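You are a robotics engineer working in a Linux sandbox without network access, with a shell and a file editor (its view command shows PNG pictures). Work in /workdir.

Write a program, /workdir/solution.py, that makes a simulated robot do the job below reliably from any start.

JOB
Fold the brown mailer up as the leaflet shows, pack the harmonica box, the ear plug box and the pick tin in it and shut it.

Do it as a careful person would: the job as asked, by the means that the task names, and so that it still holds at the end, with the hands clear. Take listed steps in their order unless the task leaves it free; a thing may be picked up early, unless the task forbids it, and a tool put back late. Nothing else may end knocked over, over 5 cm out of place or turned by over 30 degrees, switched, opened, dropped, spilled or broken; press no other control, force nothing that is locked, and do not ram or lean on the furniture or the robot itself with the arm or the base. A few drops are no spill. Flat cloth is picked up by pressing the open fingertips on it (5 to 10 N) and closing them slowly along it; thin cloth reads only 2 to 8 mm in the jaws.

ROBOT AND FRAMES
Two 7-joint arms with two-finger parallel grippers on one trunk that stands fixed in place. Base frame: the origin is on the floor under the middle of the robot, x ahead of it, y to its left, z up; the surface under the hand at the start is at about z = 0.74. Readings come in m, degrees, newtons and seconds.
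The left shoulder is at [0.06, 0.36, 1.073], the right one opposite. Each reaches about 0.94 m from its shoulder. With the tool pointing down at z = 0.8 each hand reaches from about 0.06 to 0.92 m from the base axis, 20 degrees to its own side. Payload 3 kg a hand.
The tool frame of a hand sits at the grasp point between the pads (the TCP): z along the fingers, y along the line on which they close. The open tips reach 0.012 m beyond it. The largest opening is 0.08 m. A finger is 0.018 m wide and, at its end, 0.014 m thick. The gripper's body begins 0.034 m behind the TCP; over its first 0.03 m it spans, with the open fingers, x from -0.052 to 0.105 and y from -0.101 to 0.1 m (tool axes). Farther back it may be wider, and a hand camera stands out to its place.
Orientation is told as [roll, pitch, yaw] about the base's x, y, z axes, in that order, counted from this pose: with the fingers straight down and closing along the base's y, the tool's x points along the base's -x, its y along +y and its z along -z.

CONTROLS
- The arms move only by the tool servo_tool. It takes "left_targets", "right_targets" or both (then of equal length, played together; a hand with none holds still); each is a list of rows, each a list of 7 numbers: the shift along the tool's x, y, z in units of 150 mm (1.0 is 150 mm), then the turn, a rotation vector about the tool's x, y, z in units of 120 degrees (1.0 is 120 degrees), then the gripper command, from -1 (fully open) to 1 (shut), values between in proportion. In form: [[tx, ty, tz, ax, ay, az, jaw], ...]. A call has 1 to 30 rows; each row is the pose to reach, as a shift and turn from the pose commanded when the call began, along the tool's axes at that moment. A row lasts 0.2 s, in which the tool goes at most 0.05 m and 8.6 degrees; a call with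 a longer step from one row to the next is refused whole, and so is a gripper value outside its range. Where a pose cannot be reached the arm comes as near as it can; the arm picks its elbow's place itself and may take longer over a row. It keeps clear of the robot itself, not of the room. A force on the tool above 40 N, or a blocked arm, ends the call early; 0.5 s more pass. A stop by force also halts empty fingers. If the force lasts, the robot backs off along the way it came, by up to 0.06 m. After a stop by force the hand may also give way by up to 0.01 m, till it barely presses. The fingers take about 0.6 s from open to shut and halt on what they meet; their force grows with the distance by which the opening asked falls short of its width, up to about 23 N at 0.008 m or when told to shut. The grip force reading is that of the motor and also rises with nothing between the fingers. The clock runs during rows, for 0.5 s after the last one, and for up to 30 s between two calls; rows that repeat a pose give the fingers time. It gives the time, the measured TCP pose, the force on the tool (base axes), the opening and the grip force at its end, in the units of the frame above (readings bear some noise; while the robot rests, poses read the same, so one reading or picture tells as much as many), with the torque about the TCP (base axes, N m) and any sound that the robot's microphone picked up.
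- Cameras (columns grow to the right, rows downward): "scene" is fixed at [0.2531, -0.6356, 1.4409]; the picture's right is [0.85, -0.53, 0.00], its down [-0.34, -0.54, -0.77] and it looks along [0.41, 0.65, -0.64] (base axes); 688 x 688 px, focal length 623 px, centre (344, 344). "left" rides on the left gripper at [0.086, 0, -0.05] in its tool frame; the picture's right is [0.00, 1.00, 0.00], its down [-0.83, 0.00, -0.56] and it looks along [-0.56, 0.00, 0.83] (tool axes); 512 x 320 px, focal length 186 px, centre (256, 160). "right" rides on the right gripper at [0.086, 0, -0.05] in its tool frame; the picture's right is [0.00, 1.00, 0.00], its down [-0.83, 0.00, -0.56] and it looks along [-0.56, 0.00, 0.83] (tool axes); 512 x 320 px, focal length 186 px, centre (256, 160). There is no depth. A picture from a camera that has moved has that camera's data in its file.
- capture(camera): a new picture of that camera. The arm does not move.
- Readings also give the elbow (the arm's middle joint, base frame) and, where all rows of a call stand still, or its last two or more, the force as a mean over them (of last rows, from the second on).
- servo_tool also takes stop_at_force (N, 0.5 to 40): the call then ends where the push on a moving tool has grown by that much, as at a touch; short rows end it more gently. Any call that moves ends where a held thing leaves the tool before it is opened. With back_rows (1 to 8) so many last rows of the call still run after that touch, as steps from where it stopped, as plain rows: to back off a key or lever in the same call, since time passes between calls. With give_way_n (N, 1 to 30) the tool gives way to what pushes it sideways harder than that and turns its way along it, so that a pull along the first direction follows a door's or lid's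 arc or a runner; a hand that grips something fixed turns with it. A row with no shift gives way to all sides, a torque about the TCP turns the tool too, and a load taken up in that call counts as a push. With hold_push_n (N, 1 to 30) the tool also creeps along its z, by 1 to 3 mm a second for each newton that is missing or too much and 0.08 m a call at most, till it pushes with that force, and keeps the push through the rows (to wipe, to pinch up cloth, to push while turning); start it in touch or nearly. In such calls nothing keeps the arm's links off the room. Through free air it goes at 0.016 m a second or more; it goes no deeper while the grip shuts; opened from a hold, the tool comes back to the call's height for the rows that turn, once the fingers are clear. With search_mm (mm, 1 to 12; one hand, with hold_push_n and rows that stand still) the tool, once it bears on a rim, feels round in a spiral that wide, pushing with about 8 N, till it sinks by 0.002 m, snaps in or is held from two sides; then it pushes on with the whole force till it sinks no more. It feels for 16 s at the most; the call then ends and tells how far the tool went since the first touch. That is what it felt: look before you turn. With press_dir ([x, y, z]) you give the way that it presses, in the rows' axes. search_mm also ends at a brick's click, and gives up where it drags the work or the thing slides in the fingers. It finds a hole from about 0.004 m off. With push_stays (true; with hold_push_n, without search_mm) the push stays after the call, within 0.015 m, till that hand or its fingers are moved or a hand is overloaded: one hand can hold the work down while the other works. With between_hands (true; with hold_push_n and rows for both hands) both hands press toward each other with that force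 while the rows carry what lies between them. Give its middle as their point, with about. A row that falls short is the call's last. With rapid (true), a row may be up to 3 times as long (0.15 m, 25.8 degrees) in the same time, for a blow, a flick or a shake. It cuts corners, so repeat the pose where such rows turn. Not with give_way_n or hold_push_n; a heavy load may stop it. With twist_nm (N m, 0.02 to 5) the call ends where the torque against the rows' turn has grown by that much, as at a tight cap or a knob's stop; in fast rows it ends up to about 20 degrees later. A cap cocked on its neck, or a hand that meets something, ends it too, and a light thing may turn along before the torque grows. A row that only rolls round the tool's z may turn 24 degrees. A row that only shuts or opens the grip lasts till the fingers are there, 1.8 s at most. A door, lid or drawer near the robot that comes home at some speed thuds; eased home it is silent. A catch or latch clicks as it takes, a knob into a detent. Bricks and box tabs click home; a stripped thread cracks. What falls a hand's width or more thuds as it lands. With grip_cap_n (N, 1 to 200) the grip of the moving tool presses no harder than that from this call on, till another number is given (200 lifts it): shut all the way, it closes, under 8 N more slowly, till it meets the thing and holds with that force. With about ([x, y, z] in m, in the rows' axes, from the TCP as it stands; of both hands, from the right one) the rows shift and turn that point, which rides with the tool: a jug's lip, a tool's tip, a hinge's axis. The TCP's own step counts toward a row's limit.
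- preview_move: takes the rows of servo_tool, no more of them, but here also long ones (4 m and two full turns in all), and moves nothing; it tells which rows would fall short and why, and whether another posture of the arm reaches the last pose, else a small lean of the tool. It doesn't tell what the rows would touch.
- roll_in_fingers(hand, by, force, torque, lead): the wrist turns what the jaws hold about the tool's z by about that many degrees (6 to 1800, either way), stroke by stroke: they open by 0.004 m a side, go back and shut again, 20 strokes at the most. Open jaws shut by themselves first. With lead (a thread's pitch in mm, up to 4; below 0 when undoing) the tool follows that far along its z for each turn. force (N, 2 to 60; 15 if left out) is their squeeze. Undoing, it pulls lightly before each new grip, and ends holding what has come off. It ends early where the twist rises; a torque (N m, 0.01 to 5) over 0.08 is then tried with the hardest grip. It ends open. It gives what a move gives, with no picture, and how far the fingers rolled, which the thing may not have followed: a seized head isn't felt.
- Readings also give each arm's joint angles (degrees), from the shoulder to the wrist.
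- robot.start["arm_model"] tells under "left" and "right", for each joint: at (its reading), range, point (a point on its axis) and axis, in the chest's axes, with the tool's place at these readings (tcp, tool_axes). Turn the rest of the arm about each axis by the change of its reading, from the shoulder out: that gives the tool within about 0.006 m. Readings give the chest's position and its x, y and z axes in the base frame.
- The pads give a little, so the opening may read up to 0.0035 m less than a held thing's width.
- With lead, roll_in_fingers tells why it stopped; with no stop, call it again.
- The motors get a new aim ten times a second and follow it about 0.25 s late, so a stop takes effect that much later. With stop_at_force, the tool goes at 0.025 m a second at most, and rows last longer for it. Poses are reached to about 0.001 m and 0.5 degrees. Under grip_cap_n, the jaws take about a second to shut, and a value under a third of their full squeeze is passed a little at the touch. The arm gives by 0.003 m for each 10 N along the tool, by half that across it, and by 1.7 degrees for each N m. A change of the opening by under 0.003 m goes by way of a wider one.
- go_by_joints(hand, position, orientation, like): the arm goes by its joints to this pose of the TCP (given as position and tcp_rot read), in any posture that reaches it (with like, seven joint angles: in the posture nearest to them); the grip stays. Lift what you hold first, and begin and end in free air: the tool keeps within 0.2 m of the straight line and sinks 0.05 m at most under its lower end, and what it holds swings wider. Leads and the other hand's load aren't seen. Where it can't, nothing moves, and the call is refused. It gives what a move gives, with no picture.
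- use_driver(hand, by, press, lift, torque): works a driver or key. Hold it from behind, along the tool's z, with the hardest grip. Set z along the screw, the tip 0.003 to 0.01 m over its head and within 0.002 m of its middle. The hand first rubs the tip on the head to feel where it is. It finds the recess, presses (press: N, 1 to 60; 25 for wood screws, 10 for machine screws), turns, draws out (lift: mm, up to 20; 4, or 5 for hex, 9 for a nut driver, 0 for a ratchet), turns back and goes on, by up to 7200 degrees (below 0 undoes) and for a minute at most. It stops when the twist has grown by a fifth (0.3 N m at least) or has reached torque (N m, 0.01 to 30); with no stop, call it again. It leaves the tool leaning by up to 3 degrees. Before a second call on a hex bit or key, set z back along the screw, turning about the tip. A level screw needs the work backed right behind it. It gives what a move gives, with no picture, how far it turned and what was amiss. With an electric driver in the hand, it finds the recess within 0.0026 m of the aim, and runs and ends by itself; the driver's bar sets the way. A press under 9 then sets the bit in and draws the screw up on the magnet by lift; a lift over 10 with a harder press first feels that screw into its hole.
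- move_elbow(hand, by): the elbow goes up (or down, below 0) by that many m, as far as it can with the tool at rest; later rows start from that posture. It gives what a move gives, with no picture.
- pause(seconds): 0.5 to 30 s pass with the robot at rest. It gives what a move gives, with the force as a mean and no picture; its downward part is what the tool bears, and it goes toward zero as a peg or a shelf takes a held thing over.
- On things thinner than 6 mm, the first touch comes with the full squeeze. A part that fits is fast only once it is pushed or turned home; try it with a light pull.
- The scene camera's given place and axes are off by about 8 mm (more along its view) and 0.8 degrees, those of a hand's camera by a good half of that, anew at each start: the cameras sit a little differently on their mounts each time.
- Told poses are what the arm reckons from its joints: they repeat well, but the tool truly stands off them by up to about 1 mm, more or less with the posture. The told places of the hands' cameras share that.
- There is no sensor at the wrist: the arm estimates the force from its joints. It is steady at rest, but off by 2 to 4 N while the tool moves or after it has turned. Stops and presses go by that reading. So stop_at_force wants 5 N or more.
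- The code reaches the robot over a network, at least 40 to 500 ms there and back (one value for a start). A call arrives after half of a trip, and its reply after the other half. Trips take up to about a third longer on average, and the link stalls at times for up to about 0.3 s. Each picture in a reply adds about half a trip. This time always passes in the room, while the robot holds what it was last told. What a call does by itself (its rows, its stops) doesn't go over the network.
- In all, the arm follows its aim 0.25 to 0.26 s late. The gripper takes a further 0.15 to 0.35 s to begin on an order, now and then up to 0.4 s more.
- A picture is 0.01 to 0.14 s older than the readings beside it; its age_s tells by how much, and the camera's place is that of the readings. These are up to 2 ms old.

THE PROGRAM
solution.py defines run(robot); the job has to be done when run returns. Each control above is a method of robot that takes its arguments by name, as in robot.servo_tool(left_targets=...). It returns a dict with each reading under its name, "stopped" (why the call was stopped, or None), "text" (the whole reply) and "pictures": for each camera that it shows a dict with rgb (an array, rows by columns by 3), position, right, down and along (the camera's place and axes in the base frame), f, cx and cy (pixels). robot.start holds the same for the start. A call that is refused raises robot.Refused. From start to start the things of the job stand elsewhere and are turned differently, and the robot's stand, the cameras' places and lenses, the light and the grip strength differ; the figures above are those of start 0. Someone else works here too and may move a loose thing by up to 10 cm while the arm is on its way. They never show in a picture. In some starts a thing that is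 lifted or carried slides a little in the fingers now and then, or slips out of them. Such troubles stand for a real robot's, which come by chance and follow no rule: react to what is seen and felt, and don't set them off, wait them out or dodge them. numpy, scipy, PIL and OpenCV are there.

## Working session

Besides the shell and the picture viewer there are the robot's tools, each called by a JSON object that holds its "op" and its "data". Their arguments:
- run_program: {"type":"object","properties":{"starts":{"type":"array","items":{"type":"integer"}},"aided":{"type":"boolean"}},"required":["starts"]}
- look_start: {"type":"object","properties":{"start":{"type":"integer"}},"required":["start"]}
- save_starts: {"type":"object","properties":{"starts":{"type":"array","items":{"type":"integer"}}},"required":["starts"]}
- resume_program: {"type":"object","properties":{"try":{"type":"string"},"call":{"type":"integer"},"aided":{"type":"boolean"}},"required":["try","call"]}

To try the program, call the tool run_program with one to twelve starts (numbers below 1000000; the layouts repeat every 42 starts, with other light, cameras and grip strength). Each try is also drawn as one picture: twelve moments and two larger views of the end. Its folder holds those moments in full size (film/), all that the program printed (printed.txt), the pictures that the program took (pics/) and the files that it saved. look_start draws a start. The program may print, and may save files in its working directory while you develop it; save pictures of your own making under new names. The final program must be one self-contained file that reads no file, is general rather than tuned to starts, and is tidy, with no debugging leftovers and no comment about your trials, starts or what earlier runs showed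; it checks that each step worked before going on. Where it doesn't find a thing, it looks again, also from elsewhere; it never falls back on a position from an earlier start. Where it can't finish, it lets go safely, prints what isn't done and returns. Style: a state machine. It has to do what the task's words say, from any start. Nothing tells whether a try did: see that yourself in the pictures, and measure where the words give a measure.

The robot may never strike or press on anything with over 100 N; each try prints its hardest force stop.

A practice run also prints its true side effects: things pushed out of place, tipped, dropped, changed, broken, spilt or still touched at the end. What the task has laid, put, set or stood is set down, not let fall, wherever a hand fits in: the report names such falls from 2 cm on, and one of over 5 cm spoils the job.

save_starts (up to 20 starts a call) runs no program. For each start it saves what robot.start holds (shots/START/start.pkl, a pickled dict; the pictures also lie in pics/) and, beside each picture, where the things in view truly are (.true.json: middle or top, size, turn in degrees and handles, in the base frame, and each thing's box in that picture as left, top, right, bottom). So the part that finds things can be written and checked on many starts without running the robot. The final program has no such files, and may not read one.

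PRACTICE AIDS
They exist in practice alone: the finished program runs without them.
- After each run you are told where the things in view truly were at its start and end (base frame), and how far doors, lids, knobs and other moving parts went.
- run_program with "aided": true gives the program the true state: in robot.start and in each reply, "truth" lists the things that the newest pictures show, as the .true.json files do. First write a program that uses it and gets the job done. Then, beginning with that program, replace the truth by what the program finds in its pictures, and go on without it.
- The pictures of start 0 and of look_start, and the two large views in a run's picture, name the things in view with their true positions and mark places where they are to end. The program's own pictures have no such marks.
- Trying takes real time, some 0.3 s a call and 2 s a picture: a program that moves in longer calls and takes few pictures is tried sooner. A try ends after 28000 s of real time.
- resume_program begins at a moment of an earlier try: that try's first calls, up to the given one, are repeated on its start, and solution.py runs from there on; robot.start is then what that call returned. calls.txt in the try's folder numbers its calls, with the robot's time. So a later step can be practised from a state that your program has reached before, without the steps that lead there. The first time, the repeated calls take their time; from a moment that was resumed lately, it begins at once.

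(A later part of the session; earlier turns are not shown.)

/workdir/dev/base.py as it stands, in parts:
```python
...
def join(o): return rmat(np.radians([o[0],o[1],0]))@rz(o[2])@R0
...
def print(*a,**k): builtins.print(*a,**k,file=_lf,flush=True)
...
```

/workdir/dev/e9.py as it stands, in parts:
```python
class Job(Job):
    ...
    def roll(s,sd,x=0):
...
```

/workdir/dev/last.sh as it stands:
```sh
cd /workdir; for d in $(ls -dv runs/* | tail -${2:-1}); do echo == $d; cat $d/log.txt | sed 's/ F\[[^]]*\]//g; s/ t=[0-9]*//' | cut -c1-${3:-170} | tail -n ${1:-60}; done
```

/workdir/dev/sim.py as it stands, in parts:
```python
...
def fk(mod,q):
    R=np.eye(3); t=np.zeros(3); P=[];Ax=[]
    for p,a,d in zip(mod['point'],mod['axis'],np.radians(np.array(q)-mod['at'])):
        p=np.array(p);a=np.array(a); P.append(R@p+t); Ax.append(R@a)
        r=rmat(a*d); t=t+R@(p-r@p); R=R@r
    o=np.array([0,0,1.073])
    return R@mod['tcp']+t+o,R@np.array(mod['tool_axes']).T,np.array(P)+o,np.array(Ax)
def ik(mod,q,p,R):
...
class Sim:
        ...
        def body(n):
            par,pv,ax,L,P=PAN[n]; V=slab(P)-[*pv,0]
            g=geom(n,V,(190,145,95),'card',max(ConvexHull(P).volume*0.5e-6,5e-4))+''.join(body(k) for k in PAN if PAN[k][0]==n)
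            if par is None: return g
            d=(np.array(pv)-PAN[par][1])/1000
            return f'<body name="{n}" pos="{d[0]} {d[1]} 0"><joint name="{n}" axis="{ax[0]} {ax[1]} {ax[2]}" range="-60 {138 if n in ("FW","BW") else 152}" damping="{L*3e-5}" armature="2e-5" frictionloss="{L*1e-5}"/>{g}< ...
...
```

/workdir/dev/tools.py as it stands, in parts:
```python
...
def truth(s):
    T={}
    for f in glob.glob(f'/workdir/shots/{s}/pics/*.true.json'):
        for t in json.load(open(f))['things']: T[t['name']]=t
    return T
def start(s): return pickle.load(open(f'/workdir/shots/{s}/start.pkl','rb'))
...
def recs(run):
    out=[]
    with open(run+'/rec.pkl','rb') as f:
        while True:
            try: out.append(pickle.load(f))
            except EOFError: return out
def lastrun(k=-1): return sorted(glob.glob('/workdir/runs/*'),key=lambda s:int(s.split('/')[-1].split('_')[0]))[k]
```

```bash
cd /workdir; sh dev/last.sh 80 1 250; python3 - <<'EOF'
import sys; sys.path.insert(0,'dev')
from tools import *
for k in range(40):
    T=truth(k); m=T.get('brown mailer'); sh=T.get('folded blue baby shirt')
    if m: print(k,'%.0f,%.0f,a%.0f'%(m['centre'][0]*1000,m['centre'][1]*1000,m['yaw']+90),end=' | ')
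r=recs(lastrun())[-1][2]; print(); print(r['text'])
EOF
```

```text
== runs/046_start19
-- look0
FW=-0 BW=-0 LID=-0 LFE=-0 LBE=0 RFE=-0 LO=-0 LT=-0 LI=-0 RO=-0 LW=0 | 442 202 741 y4 t0
-- front
5 hold L e[1.6 -0.3 7.6] w50 ::  | 442 202 741 y4 t0 
NOTE 6 ['right hand OOR: row 14 (row 14: the arm would meet the other arm; short by 0.005 m and 1.0 degrees)']
0 583,185,a-7 | 1 528,211,a-4 | 2 528,143,a-14 | 3 577,256,a-20 | 4 487,147,a21 | 5 601,226,a110 | 6 496,14,a17 | 7 610,136,a-1 | 8 530,196,a31 | 9 570,158,a27 | 10 551,141,a-2 | 11 508,142,a-7 | 12 554,120,a-4 | 13 524,253,a37 | 14 538,67,a105 | 15 526,140,a35 | 16 468,210,a1 | 17 563,287,a29 | 18 429,246,a20 | 19 442,202,a4 | 20 642,135,a140 | 21 540,248,a4 | 22 574,203,a0 | 23 577,64,a13 | 24 487,168,a17 | 25 581,236,a19 | 26 526,107,a-7 | 27 509,179,a12 | 28 579,151,a-33 | 29 538,136,a3 | 30 476,120,a74 | 31 488,137,a113 | 32 415,131,a-6 | 33 507,296,a8 | 34 455,249,a5 | 35 532,147,a-11 | 36 546,104,a7 | 37 582,150,a-3 | 38 490,210,a24 | 39 508,236,a-8 | 
t: 16.4
left_position: [0.4606, 0.2514, 0.7571]
left_tcp_rot: [-0.2, -19.8, -175.2]
left_wrist_force: [-0.9, 3.0, 18.6]
left_moment: [-0.02, 0.74, -0.52]
left_grip_width: 0.0499
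left_grasp_force: 0.2
left_joint angles: [-6.6, 26.5, 18.0, 138.0, -4.7, 36.0, -159.9]
left_elbow: [0.2729, 0.3591, 1.321]
right_position: [0.3007, 0.1761, 0.8558]
right_tcp_rot: [0.4, -21.6, 92.8]
right_wrist_force: [-0.7, -2.0, 4.2]
right_moment: [0.23, -0.19, -0.13]
right_grip_width: 0.0
right_grasp_force: 31.2
right_joint angles: [47.8, 23.6, 18.8, 130.8, 22.0, 8.4, -50.2]
right_elbow: [0.1732, -0.195, 1.331]
right hand out of reach, approached as far as the arm can: row 14 (row 14: the arm would meet the other arm; short by 0.005 m and 1.0 degrees)
right joints allow a turn about the tool's z of: [130.0, 0.0]
chest position: [-0.0004, -0.0001, 1.073]
chest axes: [[1.0, 0.0001, 0.0002], [-0.0001, 1.0, 0.0002], [-0.0002, -0.0002, 1.0]]
```

```bash
cd /workdir; cat > tmp/arm.py <<'EOF'
import sys; sys.path.insert(0,'/workdir/dev')
from sim import *
import glob,re
def skel(mod,q):
    t,R,P,A=fk(mod,q); fl=t-R[:,2]*.103; w7=t-R[:,2]*.21
    return {'fore':(P[3],P[5]),'w':(P[5],w7),'l7':(w7,fl),'hand':(t-R[:,2]*.07-R[:,1]*.07,t-R[:,2]*.07+R[:,1]*.07)}
def sd(a,b):
    u=np.linspace(0,1,15)[:,None]; A=a[0]+(a[1]-a[0])*u; B=b[0]+(b[1]-b[0])*u
    return np.linalg.norm(A[:,None]-B,axis=2).min()*1000
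mod=tools.start(1)['arm_model']
t,R,P,A=fk(mod['left'],mod['left']['at']); print(((P-t)@R*1000).round())
best={}
for run in sorted(glob.glob('/workdir/runs/*')):
    try: rs=tools.recs(run)
    except Exception: continue
    for n,k,r in rs:
        if 'left_joint angles' not in r: continue
        L,Rr=skel(mod['left'],r['left_joint angles']),skel(mod['right'],r['right_joint angles'])
        D={(a,b):sd(L[a],Rr[b]) for a in L for b in Rr}
        if 'other arm' in r['text']: print(run[-12:],' '.join(f'{a}-{b}:{d:.0f}' for (a,b),d in sorted(D.items(),key=lambda x:x[1])[:5]))
        elif 'out of reach' in r['text']:
            h='left' if 'left hand out' in r['text'] else 'right'; print(run[-12:],h,r[h+'_joint angles'],re.findall(r'row \d+: ([^;]*);',r['text'])[:1])
        else:
            for k,d in D.items(): k=tuple(sorted(k)); best[k]=min(best.get(k,999),d)
print({k:round(v) for k,v in best.items()})
for n,k,r in tools.recs('/workdir/runs/045_start22')[::3]: print(r['left_joint angles'],r['right_joint angles'])
print([np.round(tools.start(k)['chest position'],3).tolist() for k in range(8)])
EOF
python3 tmp/arm.py
```

```text
[[ 533.   24.  -14.]
 [ 533.   24.  -14.]
 [ 542.   25. -330.]
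 [ 460.   21. -333.]
 [  88.    4. -207.]
 [  88.    4. -207.]
 [   0.   -0. -100.]]
s/012_start7 left [-30.8, 23.9, 9.4, 165.1, 72.6, 55.4, -8.1] ["the arm would meet the robot's body"]
s/013_start7 left [14.2, 83.4, -4.7, 28.0, -6.1, 70.8, 13.8] ['the arm is stretched']
s/015_start7 left [16.9, 41.3, 9.1, 103.3, 164.9, -31.2, 117.9] ['joint 5, 6, 7 at its end (1 is at the shoulder)']
s/015_start7 left [16.3, 44.8, 9.5, 100.3, 164.8, -32.8, 117.7] ['joint 5, 6, 7 at its end (1 is at the shoulder)']
s/015_start7 left [16.3, 44.6, 9.6, 99.9, 164.6, -32.6, 117.9] ['joint 5, 6, 7 at its end (1 is at the shoulder)']
s/015_start7 left [16.1, 43.2, 9.6, 102.3, 164.7, -31.2, 117.9] ['joint 5, 6, 7 at its end (1 is at the shoulder)']
s/015_start7 left [14.9, 46.2, 10.7, 99.7, 164.9, -32.9, 117.5] ['joint 5, 6, 7 at its end (1 is at the shoulder)']
s/015_start7 left [14.7, 45.9, 10.8, 99.6, 164.7, -32.7, 117.4] ['joint 5, 6, 7 at its end (1 is at the shoulder)']
s/015_start7 left [14.8, 45.5, 10.8, 99.1, 164.6, -32.9, 117.5] ['joint 5, 6, 7 at its end (1 is at the shoulder)']
s/015_start7 left [13.9, 48.3, 11.4, 95.5, 164.9, -34.0, 117.3] ['joint 5, 6, 7 at its end (1 is at the shoulder)']
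s/015_start7 left [9.4, 43.2, 13.5, 107.3, 164.4, -31.9, 115.3] ['joint 5, 6 at its end (1 is at the shoulder)']
s/015_start7 left [13.6, 34.0, 10.1, 120.0, 162.8, -20.3, 119.6] ['joint 5, 7 at its end (1 is at the shoulder)']
s/015_start7 left [7.8, 42.9, 15.1, 108.1, 164.8, -32.8, 114.8] ['joint 5, 6 at its end (1 is at the shoulder)']
s/015_start7 left [7.9, 42.5, 15.2, 107.6, 164.8, -33.0, 114.9] ['joint 5, 6 at its end (1 is at the shoulder)']
s/015_start7 left [9.4, 43.3, 14.2, 107.2, 164.7, -31.4, 117.8] ['joint 5, 6, 7 at its end (1 is at the shoulder)']
s/015_start7 left [3.9, 40.0, 17.3, 116.5, 164.7, -32.7, 114.8] ['joint 5, 6 at its end (1 is at the shoulder)']
s/015_start7 left [9.0, 44.0, 14.8, 106.8, 162.6, -32.0, 119.4] ['joint 5, 6, 7 at its end (1 is at the shoulder)']
s/015_start7 left [9.2, 44.7, 14.9, 105.3, 162.6, -33.1, 119.5] ['joint 5, 6, 7 at its end (1 is at the shoulder)']
s/015_start7 left [8.7, 44.6, 15.3, 105.1, 162.8, -33.0, 119.2] ['joint 5, 6, 7 at its end (1 is at the shoulder)']
s/015_start7 left [9.8, 45.0, 14.7, 104.4, 162.4, -32.9, 120.1] ['joint 5, 6, 7 at its end (1 is at the shoulder)']
s/015_start7 left [9.5, 44.6, 14.9, 105.1, 162.4, -32.2, 119.8] ['joint 5, 6, 7 at its end (1 is at the shoulder)']
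s/015_start7 left [7.7, 45.0, 14.5, 104.6, 162.6, -32.6, 112.5] ['joint 5, 6 at its end (1 is at the shoulder)']
s/015_start7 left [9.5, 37.8, 14.8, 103.7, 162.1, -33.0, 114.7] ['joint 5, 6 at its end (1 is at the shoulder)']
s/015_start7 left [9.8, 39.3, 14.7, 102.1, 161.8, -33.1, 114.9] ['joint 5, 6 at its end (1 is at the shoulder)']
s/015_start7 left [11.8, 35.7, 12.9, 109.0, 162.9, -29.3, 119.6] ['joint 5, 7 at its end (1 is at the shoulder)']
s/015_start7 left [8.4, 40.4, 12.9, 105.7, 164.6, -32.8, 107.9] ['joint 5, 6 at its end (1 is at the shoulder)']
s/015_start7 left [8.3, 40.3, 12.9, 105.3, 164.4, -32.6, 108.0] ['joint 5, 6 at its end (1 is at the shoulder)']
s/015_start7 left [7.9, 40.0, 13.3, 105.2, 164.7, -32.7, 107.6] ['joint 5, 6 at its end (1 is at the shoulder)']
s/015_start7 left [8.7, 41.8, 13.0, 102.9, 164.3, -32.5, 108.3] ['joint 5, 6 at its end (1 is at the shoulder)']
s/015_start7 left [3.8, 40.3, 16.4, 111.1, 161.9, -32.9, 109.9] ['joint 5, 6 at its end (1 is at the shoulder)']
s/015_start7 left [3.7, 40.1, 16.5, 110.7, 161.8, -32.7, 109.9] ['joint 5, 6 at its end (1 is at the shoulder)']
s/015_start7 left [3.9, 39.6, 16.6, 110.4, 161.9, -32.9, 110.1] ['joint 5, 6 at its end (1 is at the shoulder)']
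s/015_start7 left [5.1, 42.0, 16.2, 106.9, 161.6, -33.2, 111.1] ['joint 5, 6 at its end (1 is at the shoulder)']
s/015_start7 left [1.7, 39.3, 17.1, 115.8, 162.2, -32.8, 110.1] ['joint 5, 6 at its end (1 is at the shoulder)']
s/015_start7 left [2.1, 39.3, 16.9, 115.2, 162.0, -33.1, 110.5] ['joint 5, 6 at its end (1 is at the shoulder)']
s/015_start7 left [1.8, 39.2, 17.3, 114.9, 162.2, -33.1, 110.2] ['joint 5, 6 at its end (1 is at the shoulder)']
s/015_start7 left [0.9, 39.6, 16.5, 118.5, 163.2, -32.9, 109.1] ['joint 5, 6 at its end (1 is at the shoulder)']
s/015_start7 left [1.4, 39.5, 16.2, 117.9, 162.9, -33.0, 109.6] ['joint 5, 6 at its end (1 is at the shoulder)']
s/015_start7 left [1.6, 39.0, 16.3, 118.0, 162.9, -32.7, 109.7] ['joint 5, 6 at its end (1 is at the shoulder)']
s/015_start7 left [1.0, 39.1, 15.2, 121.3, 164.6, -32.5, 108.0] ['joint 5, 6 at its end (1 is at the shoulder)']
s/015_start7 left [1.5, 37.6, 15.1, 122.3, 164.5, -32.0, 108.6] ['joint 5, 6 at its end (1 is at the shoulder)']
s/015_start7 left [1.5, 38.1, 15.1, 121.3, 164.5, -32.8, 108.7] ['joint 5, 6 at its end (1 is at the shoulder)']
s/015_start7 left [5.1, 40.8, 14.3, 114.0, 164.4, -32.7, 112.8] ['joint 5, 6 at its end (1 is at the shoulder)']
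s/015_start7 left [7.1, 41.5, 13.3, 112.0, 164.3, -32.0, 115.2] ['joint 5, 6 at its end (1 is at the shoulder)']
s/015_start7 left [6.4, 41.1, 14.2, 111.8, 164.6, -32.9, 114.3] ['joint 5, 6 at its end (1 is at the shoulder)']
s/015_start7 left [6.6, 41.6, 14.4, 109.6, 163.8, -33.0, 113.9] ['joint 5, 6 at its end (1 is at the shoulder)']
s/015_start7 left [7.4, 42.9, 14.2, 107.2, 163.4, -32.7, 114.4] ['joint 5, 6 at its end (1 is at the shoulder)']
s/015_start7 left [6.8, 43.0, 14.6, 107.5, 163.6, -32.7, 114.0] ['joint 5, 6 at its end (1 is at the shoulder)']
s/015_start7 left [7.2, 43.0, 14.4, 106.7, 163.4, -33.1, 114.3] ['joint 5, 6 at its end (1 is at the shoulder)']
s/015_start7 left [7.3, 42.5, 14.3, 106.8, 163.3, -32.8, 114.4] ['joint 5, 6 at its end (1 is at the shoulder)']
s/015_start7 left [7.8, 43.6, 14.2, 104.9, 163.0, -32.9, 114.8] ['joint 5, 6 at its end (1 is at the shoulder)']
s/015_start7 left [8.9, 40.4, 13.3, 111.3, 164.3, -29.5, 118.1] ['joint 5, 7 at its end (1 is at the shoulder)']
s/015_start7 left [4.4, 43.7, 16.0, 107.6, 161.5, -32.7, 111.1] ['joint 5, 6 at its end (1 is at the shoulder)']
s/015_start7 left [4.8, 43.7, 15.8, 106.9, 161.3, -32.9, 111.4] ['joint 5, 6 at its end (1 is at the shoulder)']
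s/015_start7 left [5.0, 43.2, 16.0, 106.5, 161.4, -33.2, 111.6] ['joint 5, 6 at its end (1 is at the shoulder)']
s/015_start7 left [5.8, 44.7, 15.8, 104.0, 161.1, -33.4, 112.1] ['joint 5, 6 at its end (1 is at the shoulder)']
s/015_start7 left [8.3, 38.8, 13.3, 115.2, 163.6, -27.1, 119.2] ['joint 5, 7 at its end (1 is at the shoulder)']
s/015_start7 left [3.4, 34.5, 17.0, 114.0, 164.7, -32.7, 114.5] ['joint 5, 6 at its end (1 is at the shoulder)']
s/015_start7 left [1.7, 35.7, 19.5, 113.5, 162.9, -32.7, 109.0] ['joint 5, 6 at its end (1 is at the shoulder)']
s/015_start7 left [0.4, 37.3, 20.2, 111.8, 162.1, -32.9, 106.5] ['joint 5, 6 at its end (1 is at the shoulder)']
s/015_start7 fore-hand:94 w-hand:94 l7-hand:123 hand-hand:152 fore-l7:155
s/015_start7 left [0.2, 35.0, 20.9, 113.3, 162.6, -32.9, 106.7] ['joint 5, 6 at its end (1 is at the shoulder)']
s/015_start7 left [-1.3, 36.6, 21.8, 111.7, 161.8, -32.8, 103.9] ['joint 5, 6 at its end (1 is at the shoulder)']
s/015_start7 hand-hand:61 l7-hand:81 hand-l7:136 w-l7:138 w-w:139
s/015_start7 hand-hand:61 l7-hand:81 hand-l7:136 w-l7:138 w-w:139
s/015_start7 hand-hand:60 l7-hand:81 hand-l7:135 w-l7:140 w-w:140
s/015_start7 left [0.7, 32.4, 22.3, 115.1, 165.0, -30.2, 109.1] ['joint 5, 6 at its end (1 is at the shoulder)']
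s/015_start7 hand-hand:58 l7-hand:80 hand-l7:131 w-w:134 w-l7:134
s/015_start7 hand-hand:58 l7-hand:81 hand-l7:132 w-w:135 w-l7:135
s/015_start7 hand-hand:57 l7-hand:79 hand-l7:131 fore-w:133 fore-l7:133
s/015_start7 left [2.2, 29.7, 21.9, 117.8, 164.6, -27.9, 111.2] ['joint 5, 6 at its end (1 is at the shoulder)']
s/015_start7 hand-hand:57 l7-hand:80 hand-l7:131 fore-w:136 fore-l7:136
s/015_start7 hand-hand:62 l7-hand:94 hand-l7:127 l7-l7:140 fore-w:144
s/015_start7 hand-hand:63 l7-hand:95 hand-l7:128 l7-l7:140 w-w:147
s/015_start7 hand-hand:65 l7-hand:97 hand-l7:129 l7-l7:142 w-w:152
s/015_start7 left [-8.6, 36.1, 30.9, 111.9, 162.7, -31.7, 102.1] ['joint 5, 6 at its end (1 is at the shoulder)']
s/015_start7 hand-hand:65 l7-hand:97 hand-l7:133 l7-l7:150 fore-w:168
s/015_start7 hand-hand:68 l7-hand:103 hand-l7:132 l7-l7:150 fore-w:162
s/015_start7 hand-hand:68 l7-hand:104 hand-l7:129 l7-l7:146 fore-w:153
s/015_start7 left [-12.1, 38.8, 32.3, 109.4, 163.9, -32.0, 103.1] ['joint 5, 6 at its end (1 is at the shoulder)']
s/015_start7 hand-hand:68 l7-hand:104 hand-l7:131 l7-l7:149 fore-w:164
s/015_start7 hand-hand:75 l7-hand:113 hand-l7:133 l7-l7:152 fore-w:164
s/015_start7 hand-hand:71 l7-hand:104 hand-l7:130 l7-l7:145 l7-w:160
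s/015_start7 left [-15.7, 41.3, 34.9, 107.4, 162.8, -32.7, 97.9] ['joint 5, 6 at its end (1 is at the shoulder)']
s/015_start7 left [-15.9, 41.6, 35.2, 107.1, 162.2, -32.7, 96.9] ['joint 5, 6 at its end (1 is at the shoulder)']
s/015_start7 left [-15.4, 41.9, 34.1, 106.4, 163.4, -32.6, 92.9] ['joint 5, 6 at its end (1 is at the shoulder)']
s/015_start7 hand-hand:70 l7-hand:102 hand-l7:131 l7-l7:148 fore-w:164
s/015_start7 hand-hand:72 l7-hand:104 hand-l7:132 l7-l7:148 fore-w:163
s/015_start7 left [-16.9, 40.1, 35.0, 108.3, 163.8, -30.8, 95.1] ['joint 5, 6 at its end (1 is at the shoulder)']
s/015_start7 hand-hand:72 l7-hand:104 hand-l7:130 l7-l7:148 hand-w:163
s/015_start7 left [-18.4, 40.3, 36.0, 108.1, 163.8, -30.6, 92.0] ['joint 5, 6 at its end (1 is at the shoulder)']
s/015_start7 hand-hand:73 l7-hand:105 hand-l7:132 l7-l7:150 hand-w:163
s/015_start7 left [-20.8, 41.8, 38.9, 106.3, 163.8, -32.4, 88.6] ['joint 5, 6 at its end (1 is at the shoulder)']
s/015_start7 hand-hand:81 l7-hand:112 hand-l7:132 l7-l7:151 hand-w:155
s/015_start7 left [-24.9, 42.7, 42.8, 106.5, 163.9, -31.5, 88.1] ['joint 5, 6 at its end (1 is at the shoulder)']
s/015_start7 hand-hand:82 l7-hand:113 hand-l7:133 l7-l7:154 hand-w:156
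s/015_start7 hand-hand:86 l7-hand:117 hand-l7:133 hand-w:153 l7-l7:153
s/015_start7 left [-29.2, 44.3, 45.9, 105.6, 164.5, -32.3, 84.3] ['joint 5, 6 at its end (1 is at the shoulder)']
s/015_start7 hand-hand:87 l7-hand:118 hand-l7:132 l7-l7:147 hand-w:149
s/015_start7 hand-hand:88 l7-hand:119 hand-l7:133 l7-l7:149 hand-w:151
s/015_start7 hand-hand:88 l7-hand:119 hand-l7:132 l7-l7:148 hand-w:150
s/015_start7 left [-32.8, 43.0, 49.5, 107.4, 162.8, -33.3, 86.7] ['joint 5, 6 at its end (1 is at the shoulder)']
s/015_start7 hand-hand:93 hand-l7:115 l7-hand:126 hand-w:127 l7-l7:127
s/015_start7 hand-hand:91 hand-l7:111 hand-w:122 l7-l7:125 l7-hand:125
s/015_start7 hand-hand:91 hand-l7:111 hand-w:122 l7-hand:125 l7-l7:125
s/015_start7 left [-33.7, 40.9, 50.9, 108.9, 163.8, -33.6, 88.4] ['joint 5, 6 at its end (1 is at the shoulder)']
s/015_start7 hand-hand:91 hand-l7:111 hand-w:122 l7-l7:124 l7-hand:124
s/015_start7 hand-hand:92 hand-l7:111 hand-w:121 l7-l7:124 l7-hand:126
s/015_start7 hand-hand:91 hand-l7:110 hand-w:121 l7-l7:123 l7-hand:125
s/015_start7 hand-hand:91 hand-l7:111 hand-w:122 l7-l7:123 l7-hand:125
s/015_start7 left [-33.0, 42.3, 51.8, 108.6, 160.3, -33.9, 93.5] ['joint 6 at its end (1 is at the shoulder)']
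s/015_start7 left [-33.0, 42.3, 51.8, 108.6, 160.3, -34.0, 93.5] ['joint 6 at its end (1 is at the shoulder)']
s/015_start7 left [-33.0, 42.3, 51.8, 108.6, 160.3, -34.0, 93.5] ['joint 6 at its end (1 is at the shoulder)']
s/015_start7 hand-hand:90 hand-l7:109 hand-w:120 l7-l7:121 l7-w:124
s/015_start7 hand-hand:90 hand-l7:109 hand-w:120 l7-l7:121 l7-hand:124
s/015_start7 hand-hand:90 hand-l7:108 hand-w:119 l7-l7:120 l7-w:123
s/015_start7 hand-hand:90 hand-l7:107 l7-l7:119 hand-w:119 l7-w:122
s/015_start7 left [-30.8, 39.2, 49.3, 109.6, 164.9, -33.6, 93.1] ['joint 5, 6 at its end (1 is at the shoulder)']
s/015_start7 hand-hand:90 hand-l7:107 l7-l7:117 hand-w:118 l7-w:120
s/015_start7 hand-hand:90 hand-l7:107 l7-l7:118 hand-w:119 l7-w:121
s/015_start7 hand-hand:90 hand-l7:107 l7-l7:118 hand-w:119 l7-w:121
s/015_start7 hand-hand:90 hand-l7:106 l7-l7:117 hand-w:117 l7-w:120
s/015_start7 left [-31.4, 41.4, 51.0, 109.3, 161.9, -33.9, 96.4] ['joint 5, 6 at its end (1 is at the shoulder)']
s/015_start7 left [-31.4, 41.4, 51.0, 109.3, 161.9, -33.9, 96.4] ['joint 5, 6 at its end (1 is at the shoulder)']
s/015_start7 left [-31.4, 41.4, 51.0, 109.3, 161.9, -33.9, 96.4] ['joint 5, 6 at its end (1 is at the shoulder)']
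s/015_start7 hand-hand:91 hand-l7:108 l7-l7:119 hand-w:119 l7-w:122
s/015_start7 hand-hand:89 hand-l7:103 hand-w:115 l7-l7:116 l7-w:119
s/015_start7 hand-hand:89 hand-l7:101 hand-w:112 l7-l7:114 l7-w:118
s/015_start7 left [-31.9, 39.9, 50.7, 109.9, 164.6, -33.8, 93.8] ['joint 5, 6 at its end (1 is at the shoulder)']
s/015_start7 left [-31.9, 39.9, 50.7, 109.9, 164.6, -33.8, 93.8] ['joint 5, 6 at its end (1 is at the shoulder)']
s/015_start7 hand-hand:88 hand-l7:103 hand-w:114 l7-l7:115 l7-w:120
s/015_start7 hand-hand:87 hand-l7:103 hand-w:114 l7-l7:116 l7-hand:121
s/015_start7 hand-hand:90 hand-l7:103 hand-w:113 l7-l7:116 l7-w:120
s/015_start7 hand-hand:89 hand-l7:102 hand-w:112 l7-l7:114 l7-w:118
s/015_start7 hand-hand:87 hand-l7:102 hand-w:114 l7-l7:114 l7-w:118
s/015_start7 left [-31.5, 40.3, 50.7, 109.5, 164.9, -33.9, 95.4] ['joint 5, 6 at its end (1 is at the shoulder)']
s/015_start7 hand-hand:87 hand-l7:103 l7-l7:114 hand-w:114 l7-w:118
s/015_start7 hand-hand:87 hand-l7:102 hand-w:114 l7-l7:114 l7-w:118
s/015_start7 hand-hand:87 hand-l7:103 hand-w:115 l7-l7:115 l7-w:119
s/015_start7 hand-hand:91 hand-l7:103 hand-w:113 l7-l7:115 l7-w:119
s/015_start7 left [-31.9, 42.1, 52.0, 109.6, 162.3, -34.0, 97.9] ['joint 6 at its end (1 is at the shoulder)']
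s/015_start7 left [-31.9, 42.1, 52.0, 109.6, 162.3, -34.0, 97.9] ['joint 6 at its end (1 is at the shoulder)']
s/015_start7 left [-31.9, 42.1, 52.0, 109.6, 162.3, -34.0, 97.9] ['joint 6 at its end (1 is at the shoulder)']
s/015_start7 left [-31.9, 42.1, 52.0, 109.6, 162.3, -34.0, 97.9] ['joint 6 at its end (1 is at the shoulder)']
s/015_start7 hand-hand:86 hand-l7:102 l7-l7:114 hand-w:114 l7-w:119
s/015_start7 hand-hand:86 hand-l7:102 l7-l7:114 hand-w:114 l7-w:119
s/015_start7 hand-hand:86 hand-l7:102 l7-l7:114 hand-w:114 l7-w:119
s/015_start7 hand-hand:86 hand-l7:102 l7-l7:114 hand-w:114 l7-w:119
s/015_start7 left [-32.1, 42.1, 52.0, 109.6, 162.3, -34.0, 97.8] ['joint 6 at its end (1 is at the shoulder)']
s/015_start7 left [-32.1, 42.1, 52.0, 109.6, 162.3, -34.0, 97.8] ['joint 6 at its end (1 is at the shoulder)']
s/015_start7 left [-32.1, 42.1, 52.0, 109.6, 162.3, -34.0, 97.8] ['joint 6 at its end (1 is at the shoulder)']
s/015_start7 left [-32.1, 42.1, 52.0, 109.6, 162.3, -34.0, 97.8] ['joint 6 at its end (1 is at the shoulder)']
s/016_start7 fore-hand:130 w-hand:155 fore-l7:165 fore-w:179 w-l7:179
s/023_start7 left [12.7, 77.5, 9.2, 30.2, -9.1, 74.2, -61.2] ['the arm is stretched']
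s/026_start7 hand-hand:102 fore-hand:144 w-hand:144 fore-w:154 fore-l7:154
s/027_start7 right [22.7, 74.7, 10.8, 27.9, 2.9, 103.8, 27.9] ['the arm is stretched']
s/030_start7 hand-hand:156 l7-hand:160 fore-hand:166 w-hand:166 fore-l7:181
s/037_start7 hand-hand:83 l7-hand:120 hand-l7:136 w-hand:140 l7-l7:143
s/037_start7 hand-hand:83 l7-hand:124 hand-l7:135 w-hand:145 l7-l7:146
s/037_start7 hand-hand:88 l7-hand:131 hand-l7:133 l7-l7:147 w-hand:150
s/037_start7 hand-hand:87 hand-l7:131 l7-hand:132 l7-l7:148 w-hand:152
s/042_start7 hand-hand:85 hand-l7:95 l7-hand:159 l7-l7:160 hand-w:171
/045_start22 right [25.9, 78.6, 23.6, 22.7, 11.7, 93.2, -51.7] ['the arm is stretched']
/046_start19 hand-hand:156 fore-hand:160 w-hand:160 l7-hand:171 fore-l7:206
{('fore', 'fore'): 212, ('fore', 'w'): 132, ('fore', 'l7'): 132, ('fore', 'hand'): 141, ('w', 'w'): 132, ('l7', 'w'): 118, ('hand', 'w'): 112, ('l7', 'l7'): 113, ('hand', 'l7'): 79, ('hand', 'hand'): 57}
[8.9, -3.1, 7.2, 137.8, 0.5, 45.2, 15.6] [18.4, 2.9, 5.0, 130.6, -0.3, 46.5, 23.6]Traceback (most recent call last):
  File "/workdir/tmp/arm.py", line 26, in <module>
    for n,k,r in tools.recs('/workdir/runs/045_start22')[::3]: print(r['left_joint angles'],r['right_joint angles'])
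                                                                     ~^^^^^^^^^^^^^^^^^^^^^
KeyError: 'left_joint angles'
```

```bash
cd /workdir; cat > tmp/arm.py <<'EOF'
import sys; sys.path.insert(0,'/workdir/dev')
from sim import *
import glob,re
S=Sim(); m,d=S.m,S.d
G={h:[i for i,n in enumerate(S.gn) if n.startswith(h+'.')] for h in 'lr'}
def dist(r):
    for h in('left','right'):
        t,R,P,Ax=fk(S.mod[h],r[h+'_joint angles']); a=m.jnt_qposadr[m.joint(h).id]
        d.qpos[a:a+3]=t; d.qpos[a+3:a+7]=np.roll(Rot.from_matrix(R).as_quat(),1)
        for k,z in(('w',Ax[5]),('f',P[3]-P[5])):
            i=m.body(h[0]+k).mocapid[0]; d.mocap_pos[i]=P[5]; mujoco.mju_quatZ2Vec(d.mocap_quat[i],z/np.linalg.norm(z))
    mujoco.mj_kinematics(m,d)
    return sorted((mujoco.mj_geomDistance(m,d,a,b,.3,None)*1000,S.gn[a],S.gn[b]) for a in G['l'] for b in G['r'])
best={}
for run in sorted(glob.glob('/workdir/runs/*'))[15:]:
    try: rs=tools.recs(run)
    except Exception: continue
    if '015' in run: continue
    done=False
    for n,k,r in rs:
        if 'left_joint angles' not in r: continue
        D=dist(r)
        if 'other arm' in r['text']:
            if not done: print(run[-11:],re.findall(r'(\w+) hand out',r['text']),' '.join(f'{a}-{b}:{x:.0f}' for x,a,b in D[:4]))
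            done=True
        elif not done:
            for x,a,b in D:
                if x<best.get((a,b),(70,))[0]: best[a,b]=(round(x),run[-11:-7])
print(sorted((v,k) for k,v in best.items())[:25])
EOF
python3 tmp/arm.py | cut -c1-1500
```

```text
/026_start7 ['right'] l.body-r.body:17 l.wrist-r.body:22 l.wrist-r.pilot:26 l.pilot-r.body:33
/030_start7 ['right'] l.fore-r.fore:0 l.wrist-r.blk:39 l.body-r.tipm:58 l.fore-r.blk:66
/037_start7 [] l.body-r.rootm:2 l.body-r.tipm:9 l.body-r.body:13 l.l7-r.blk:32
/042_start7 ['right'] l.body-r.blk:-3 l.body-r.l7:20 l.body-r.body:25 l.pilot-r.blk:25
046_start19 ['right'] l.wrist-r.body:51 l.fore-r.body:67 l.wrist-r.pilot:72 l.body-r.body:77
[((-7, '/035'), ('l.body', 'r.body')), ((-6, '/032'), ('l.body', 'r.cam')), ((-6, '/038'), ('l.body', 'r.rootm')), ((-4, '/033'), ('l.body', 'r.blk')), ((-1, '/038'), ('l.body', 'r.tipm')), ((0, '/018'), ('l.blk', 'r.pilot')), ((0, '/018'), ('l.cam', 'r.l7')), ((0, '/018'), ('l.fore', 'r.body')), ((0, '/021'), ('l.blk', 'r.body')), ((0, '/021'), ('l.fore', 'r.wrist')), ((0, '/021'), ('l.l7', 'r.blk')), ((0, '/021'), ('l.l7', 'r.l7')), ((0, '/021'), ('l.stalk', 'r.body')), ((0, '/021'), ('l.tipm', 'r.body')), ((0, '/021'), ('l.tipm', 'r.cam')), ((0, '/021'), ('l.wrist', 'r.pilot')), ((0, '/022'), ('l.l7', 'r.body')), ((0, '/022'), ('l.l7', 'r.wrist')), ((0, '/022'), ('l.pilot', 'r.rootm')), ((0, '/026'), ('l.blk', 'r.blk')), ((0, '/026'), ('l.fore', 'r.stalk')), ((0, '/026'), ('l.tipm', 'r.tipp')), ((0, '/026'), ('l.tipp', 'r.rootp')), ((0, '/028'), ('l.body', 'r.pilot')), ((0, '/028'), ('l.fore', 'r.pilot'))]
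```

```bash
cd /workdir; cat > tmp/ik.py <<'EOF'
import sys; sys.path.insert(0,'/workdir/dev')
from sim import *
mod=tools.start(1)['arm_model']
for run in('040_start7','045_start22'):
  for h in('left','right'):
    rs=[r for n,k,r in tools.recs('/workdir/runs/'+run) if 'left_joint angles' in r]
    q=np.array(rs[0][h+'_joint angles']); last=None
    for a,b in zip(rs,rs[1:]):
        qa,qb=np.array(a[h+'_joint angles']),np.array(b[h+'_joint angles'])
        for u in np.linspace(0,1,2+int(abs(qb-qa).max()/5))[1:]:
            t,R,_,_=fk(mod[h],qa+(qb-qa)*u); q,e=ik(mod[h],q,t,R)
        if abs(qb-qa).max()>25: print(h[0],qb.round().astype(int),q.round().astype(int))
t,R,P,A=fk(mod['left'],mod['left']['at']); print(A[5].round(2)); t,R,P,A=fk(mod['right'],mod['right']['at']); print(A[5].round(2))
print([np.round(tools.start(k)['chest position'],3).tolist() for k in range(8)])
EOF
python3 tmp/ik.py | head -40; ls runs/046_start19/film
```

```text
l [ 8 38  5 98  3 73 12] [ 8 38  5 98  3 73 11]
l [ -14   51   34   96  -24   61 -149] [ -13   51   33   97  -24   60 -150]
l [-23  11  26 125  -6  46 -83] [-17  10  20 125  -5  45 -84]
l [-20  25  30 141  11  16 -94] [-19  25  28 141  13  16 -96]
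l [-26  36  15 119  32  37 -41] [-22  36  11 119  35  38 -43]
l [15 39 -2 97  8 73  8] [17 39 -5 97  9 73  7]
r [  6 -26   2 148   1  57   8] [  7 -26   2 148   1  57   8]
r [ 30  43  20 116  17   8 -63] [ 27  44  22 117   9   7 -57]
r [ 37  40   6 124  10 -16 -64] [ 38  40   5 124   5 -16 -59]
r [ 17  42  22 110  12  18 -68] [ 14  43  26 110   5  18 -64]
r [ 17  42  22 109  11  19 -68] [ 13  43  26 109   5  19 -63]
l [  4  32   3 111   2  67   6] [  4  31   3 111   2  67   6]
l [ -18   43   30  109  -21   55 -155] [ -20   44   31  109  -22   55 -154]
r [ 12 -26  -3 148  -1  57  10] [ 12 -26  -3 148  -1  57  10]
r [ 40  46  17 110  15   8 -54] [ 36  46  19 111   5   8 -47]
r [ 24  72  24  35  12  88 -53] [ 24  72  21  35  14  88 -54]
[0.05 1.   0.  ]
[-0.31  0.95  0.  ]
[[0.0, 0.0, 1.073], [-0.0, 0.0, 1.073], [0.0, -0.0, 1.073], [-0.0, 0.0, 1.073], [0.0, -0.0, 1.073], [-0.0, -0.0, 1.073], [0.0, 0.0, 1.073], [-0.0, -0.0, 1.073]]
00_0s.png
01_0s.png
02_10s.png
03_10s.png
04_10s.png
05_10s.png
06_16s.png
07_16s.png
08_16s.png
09_16s.png
10_16s.png
11_16s.png
```

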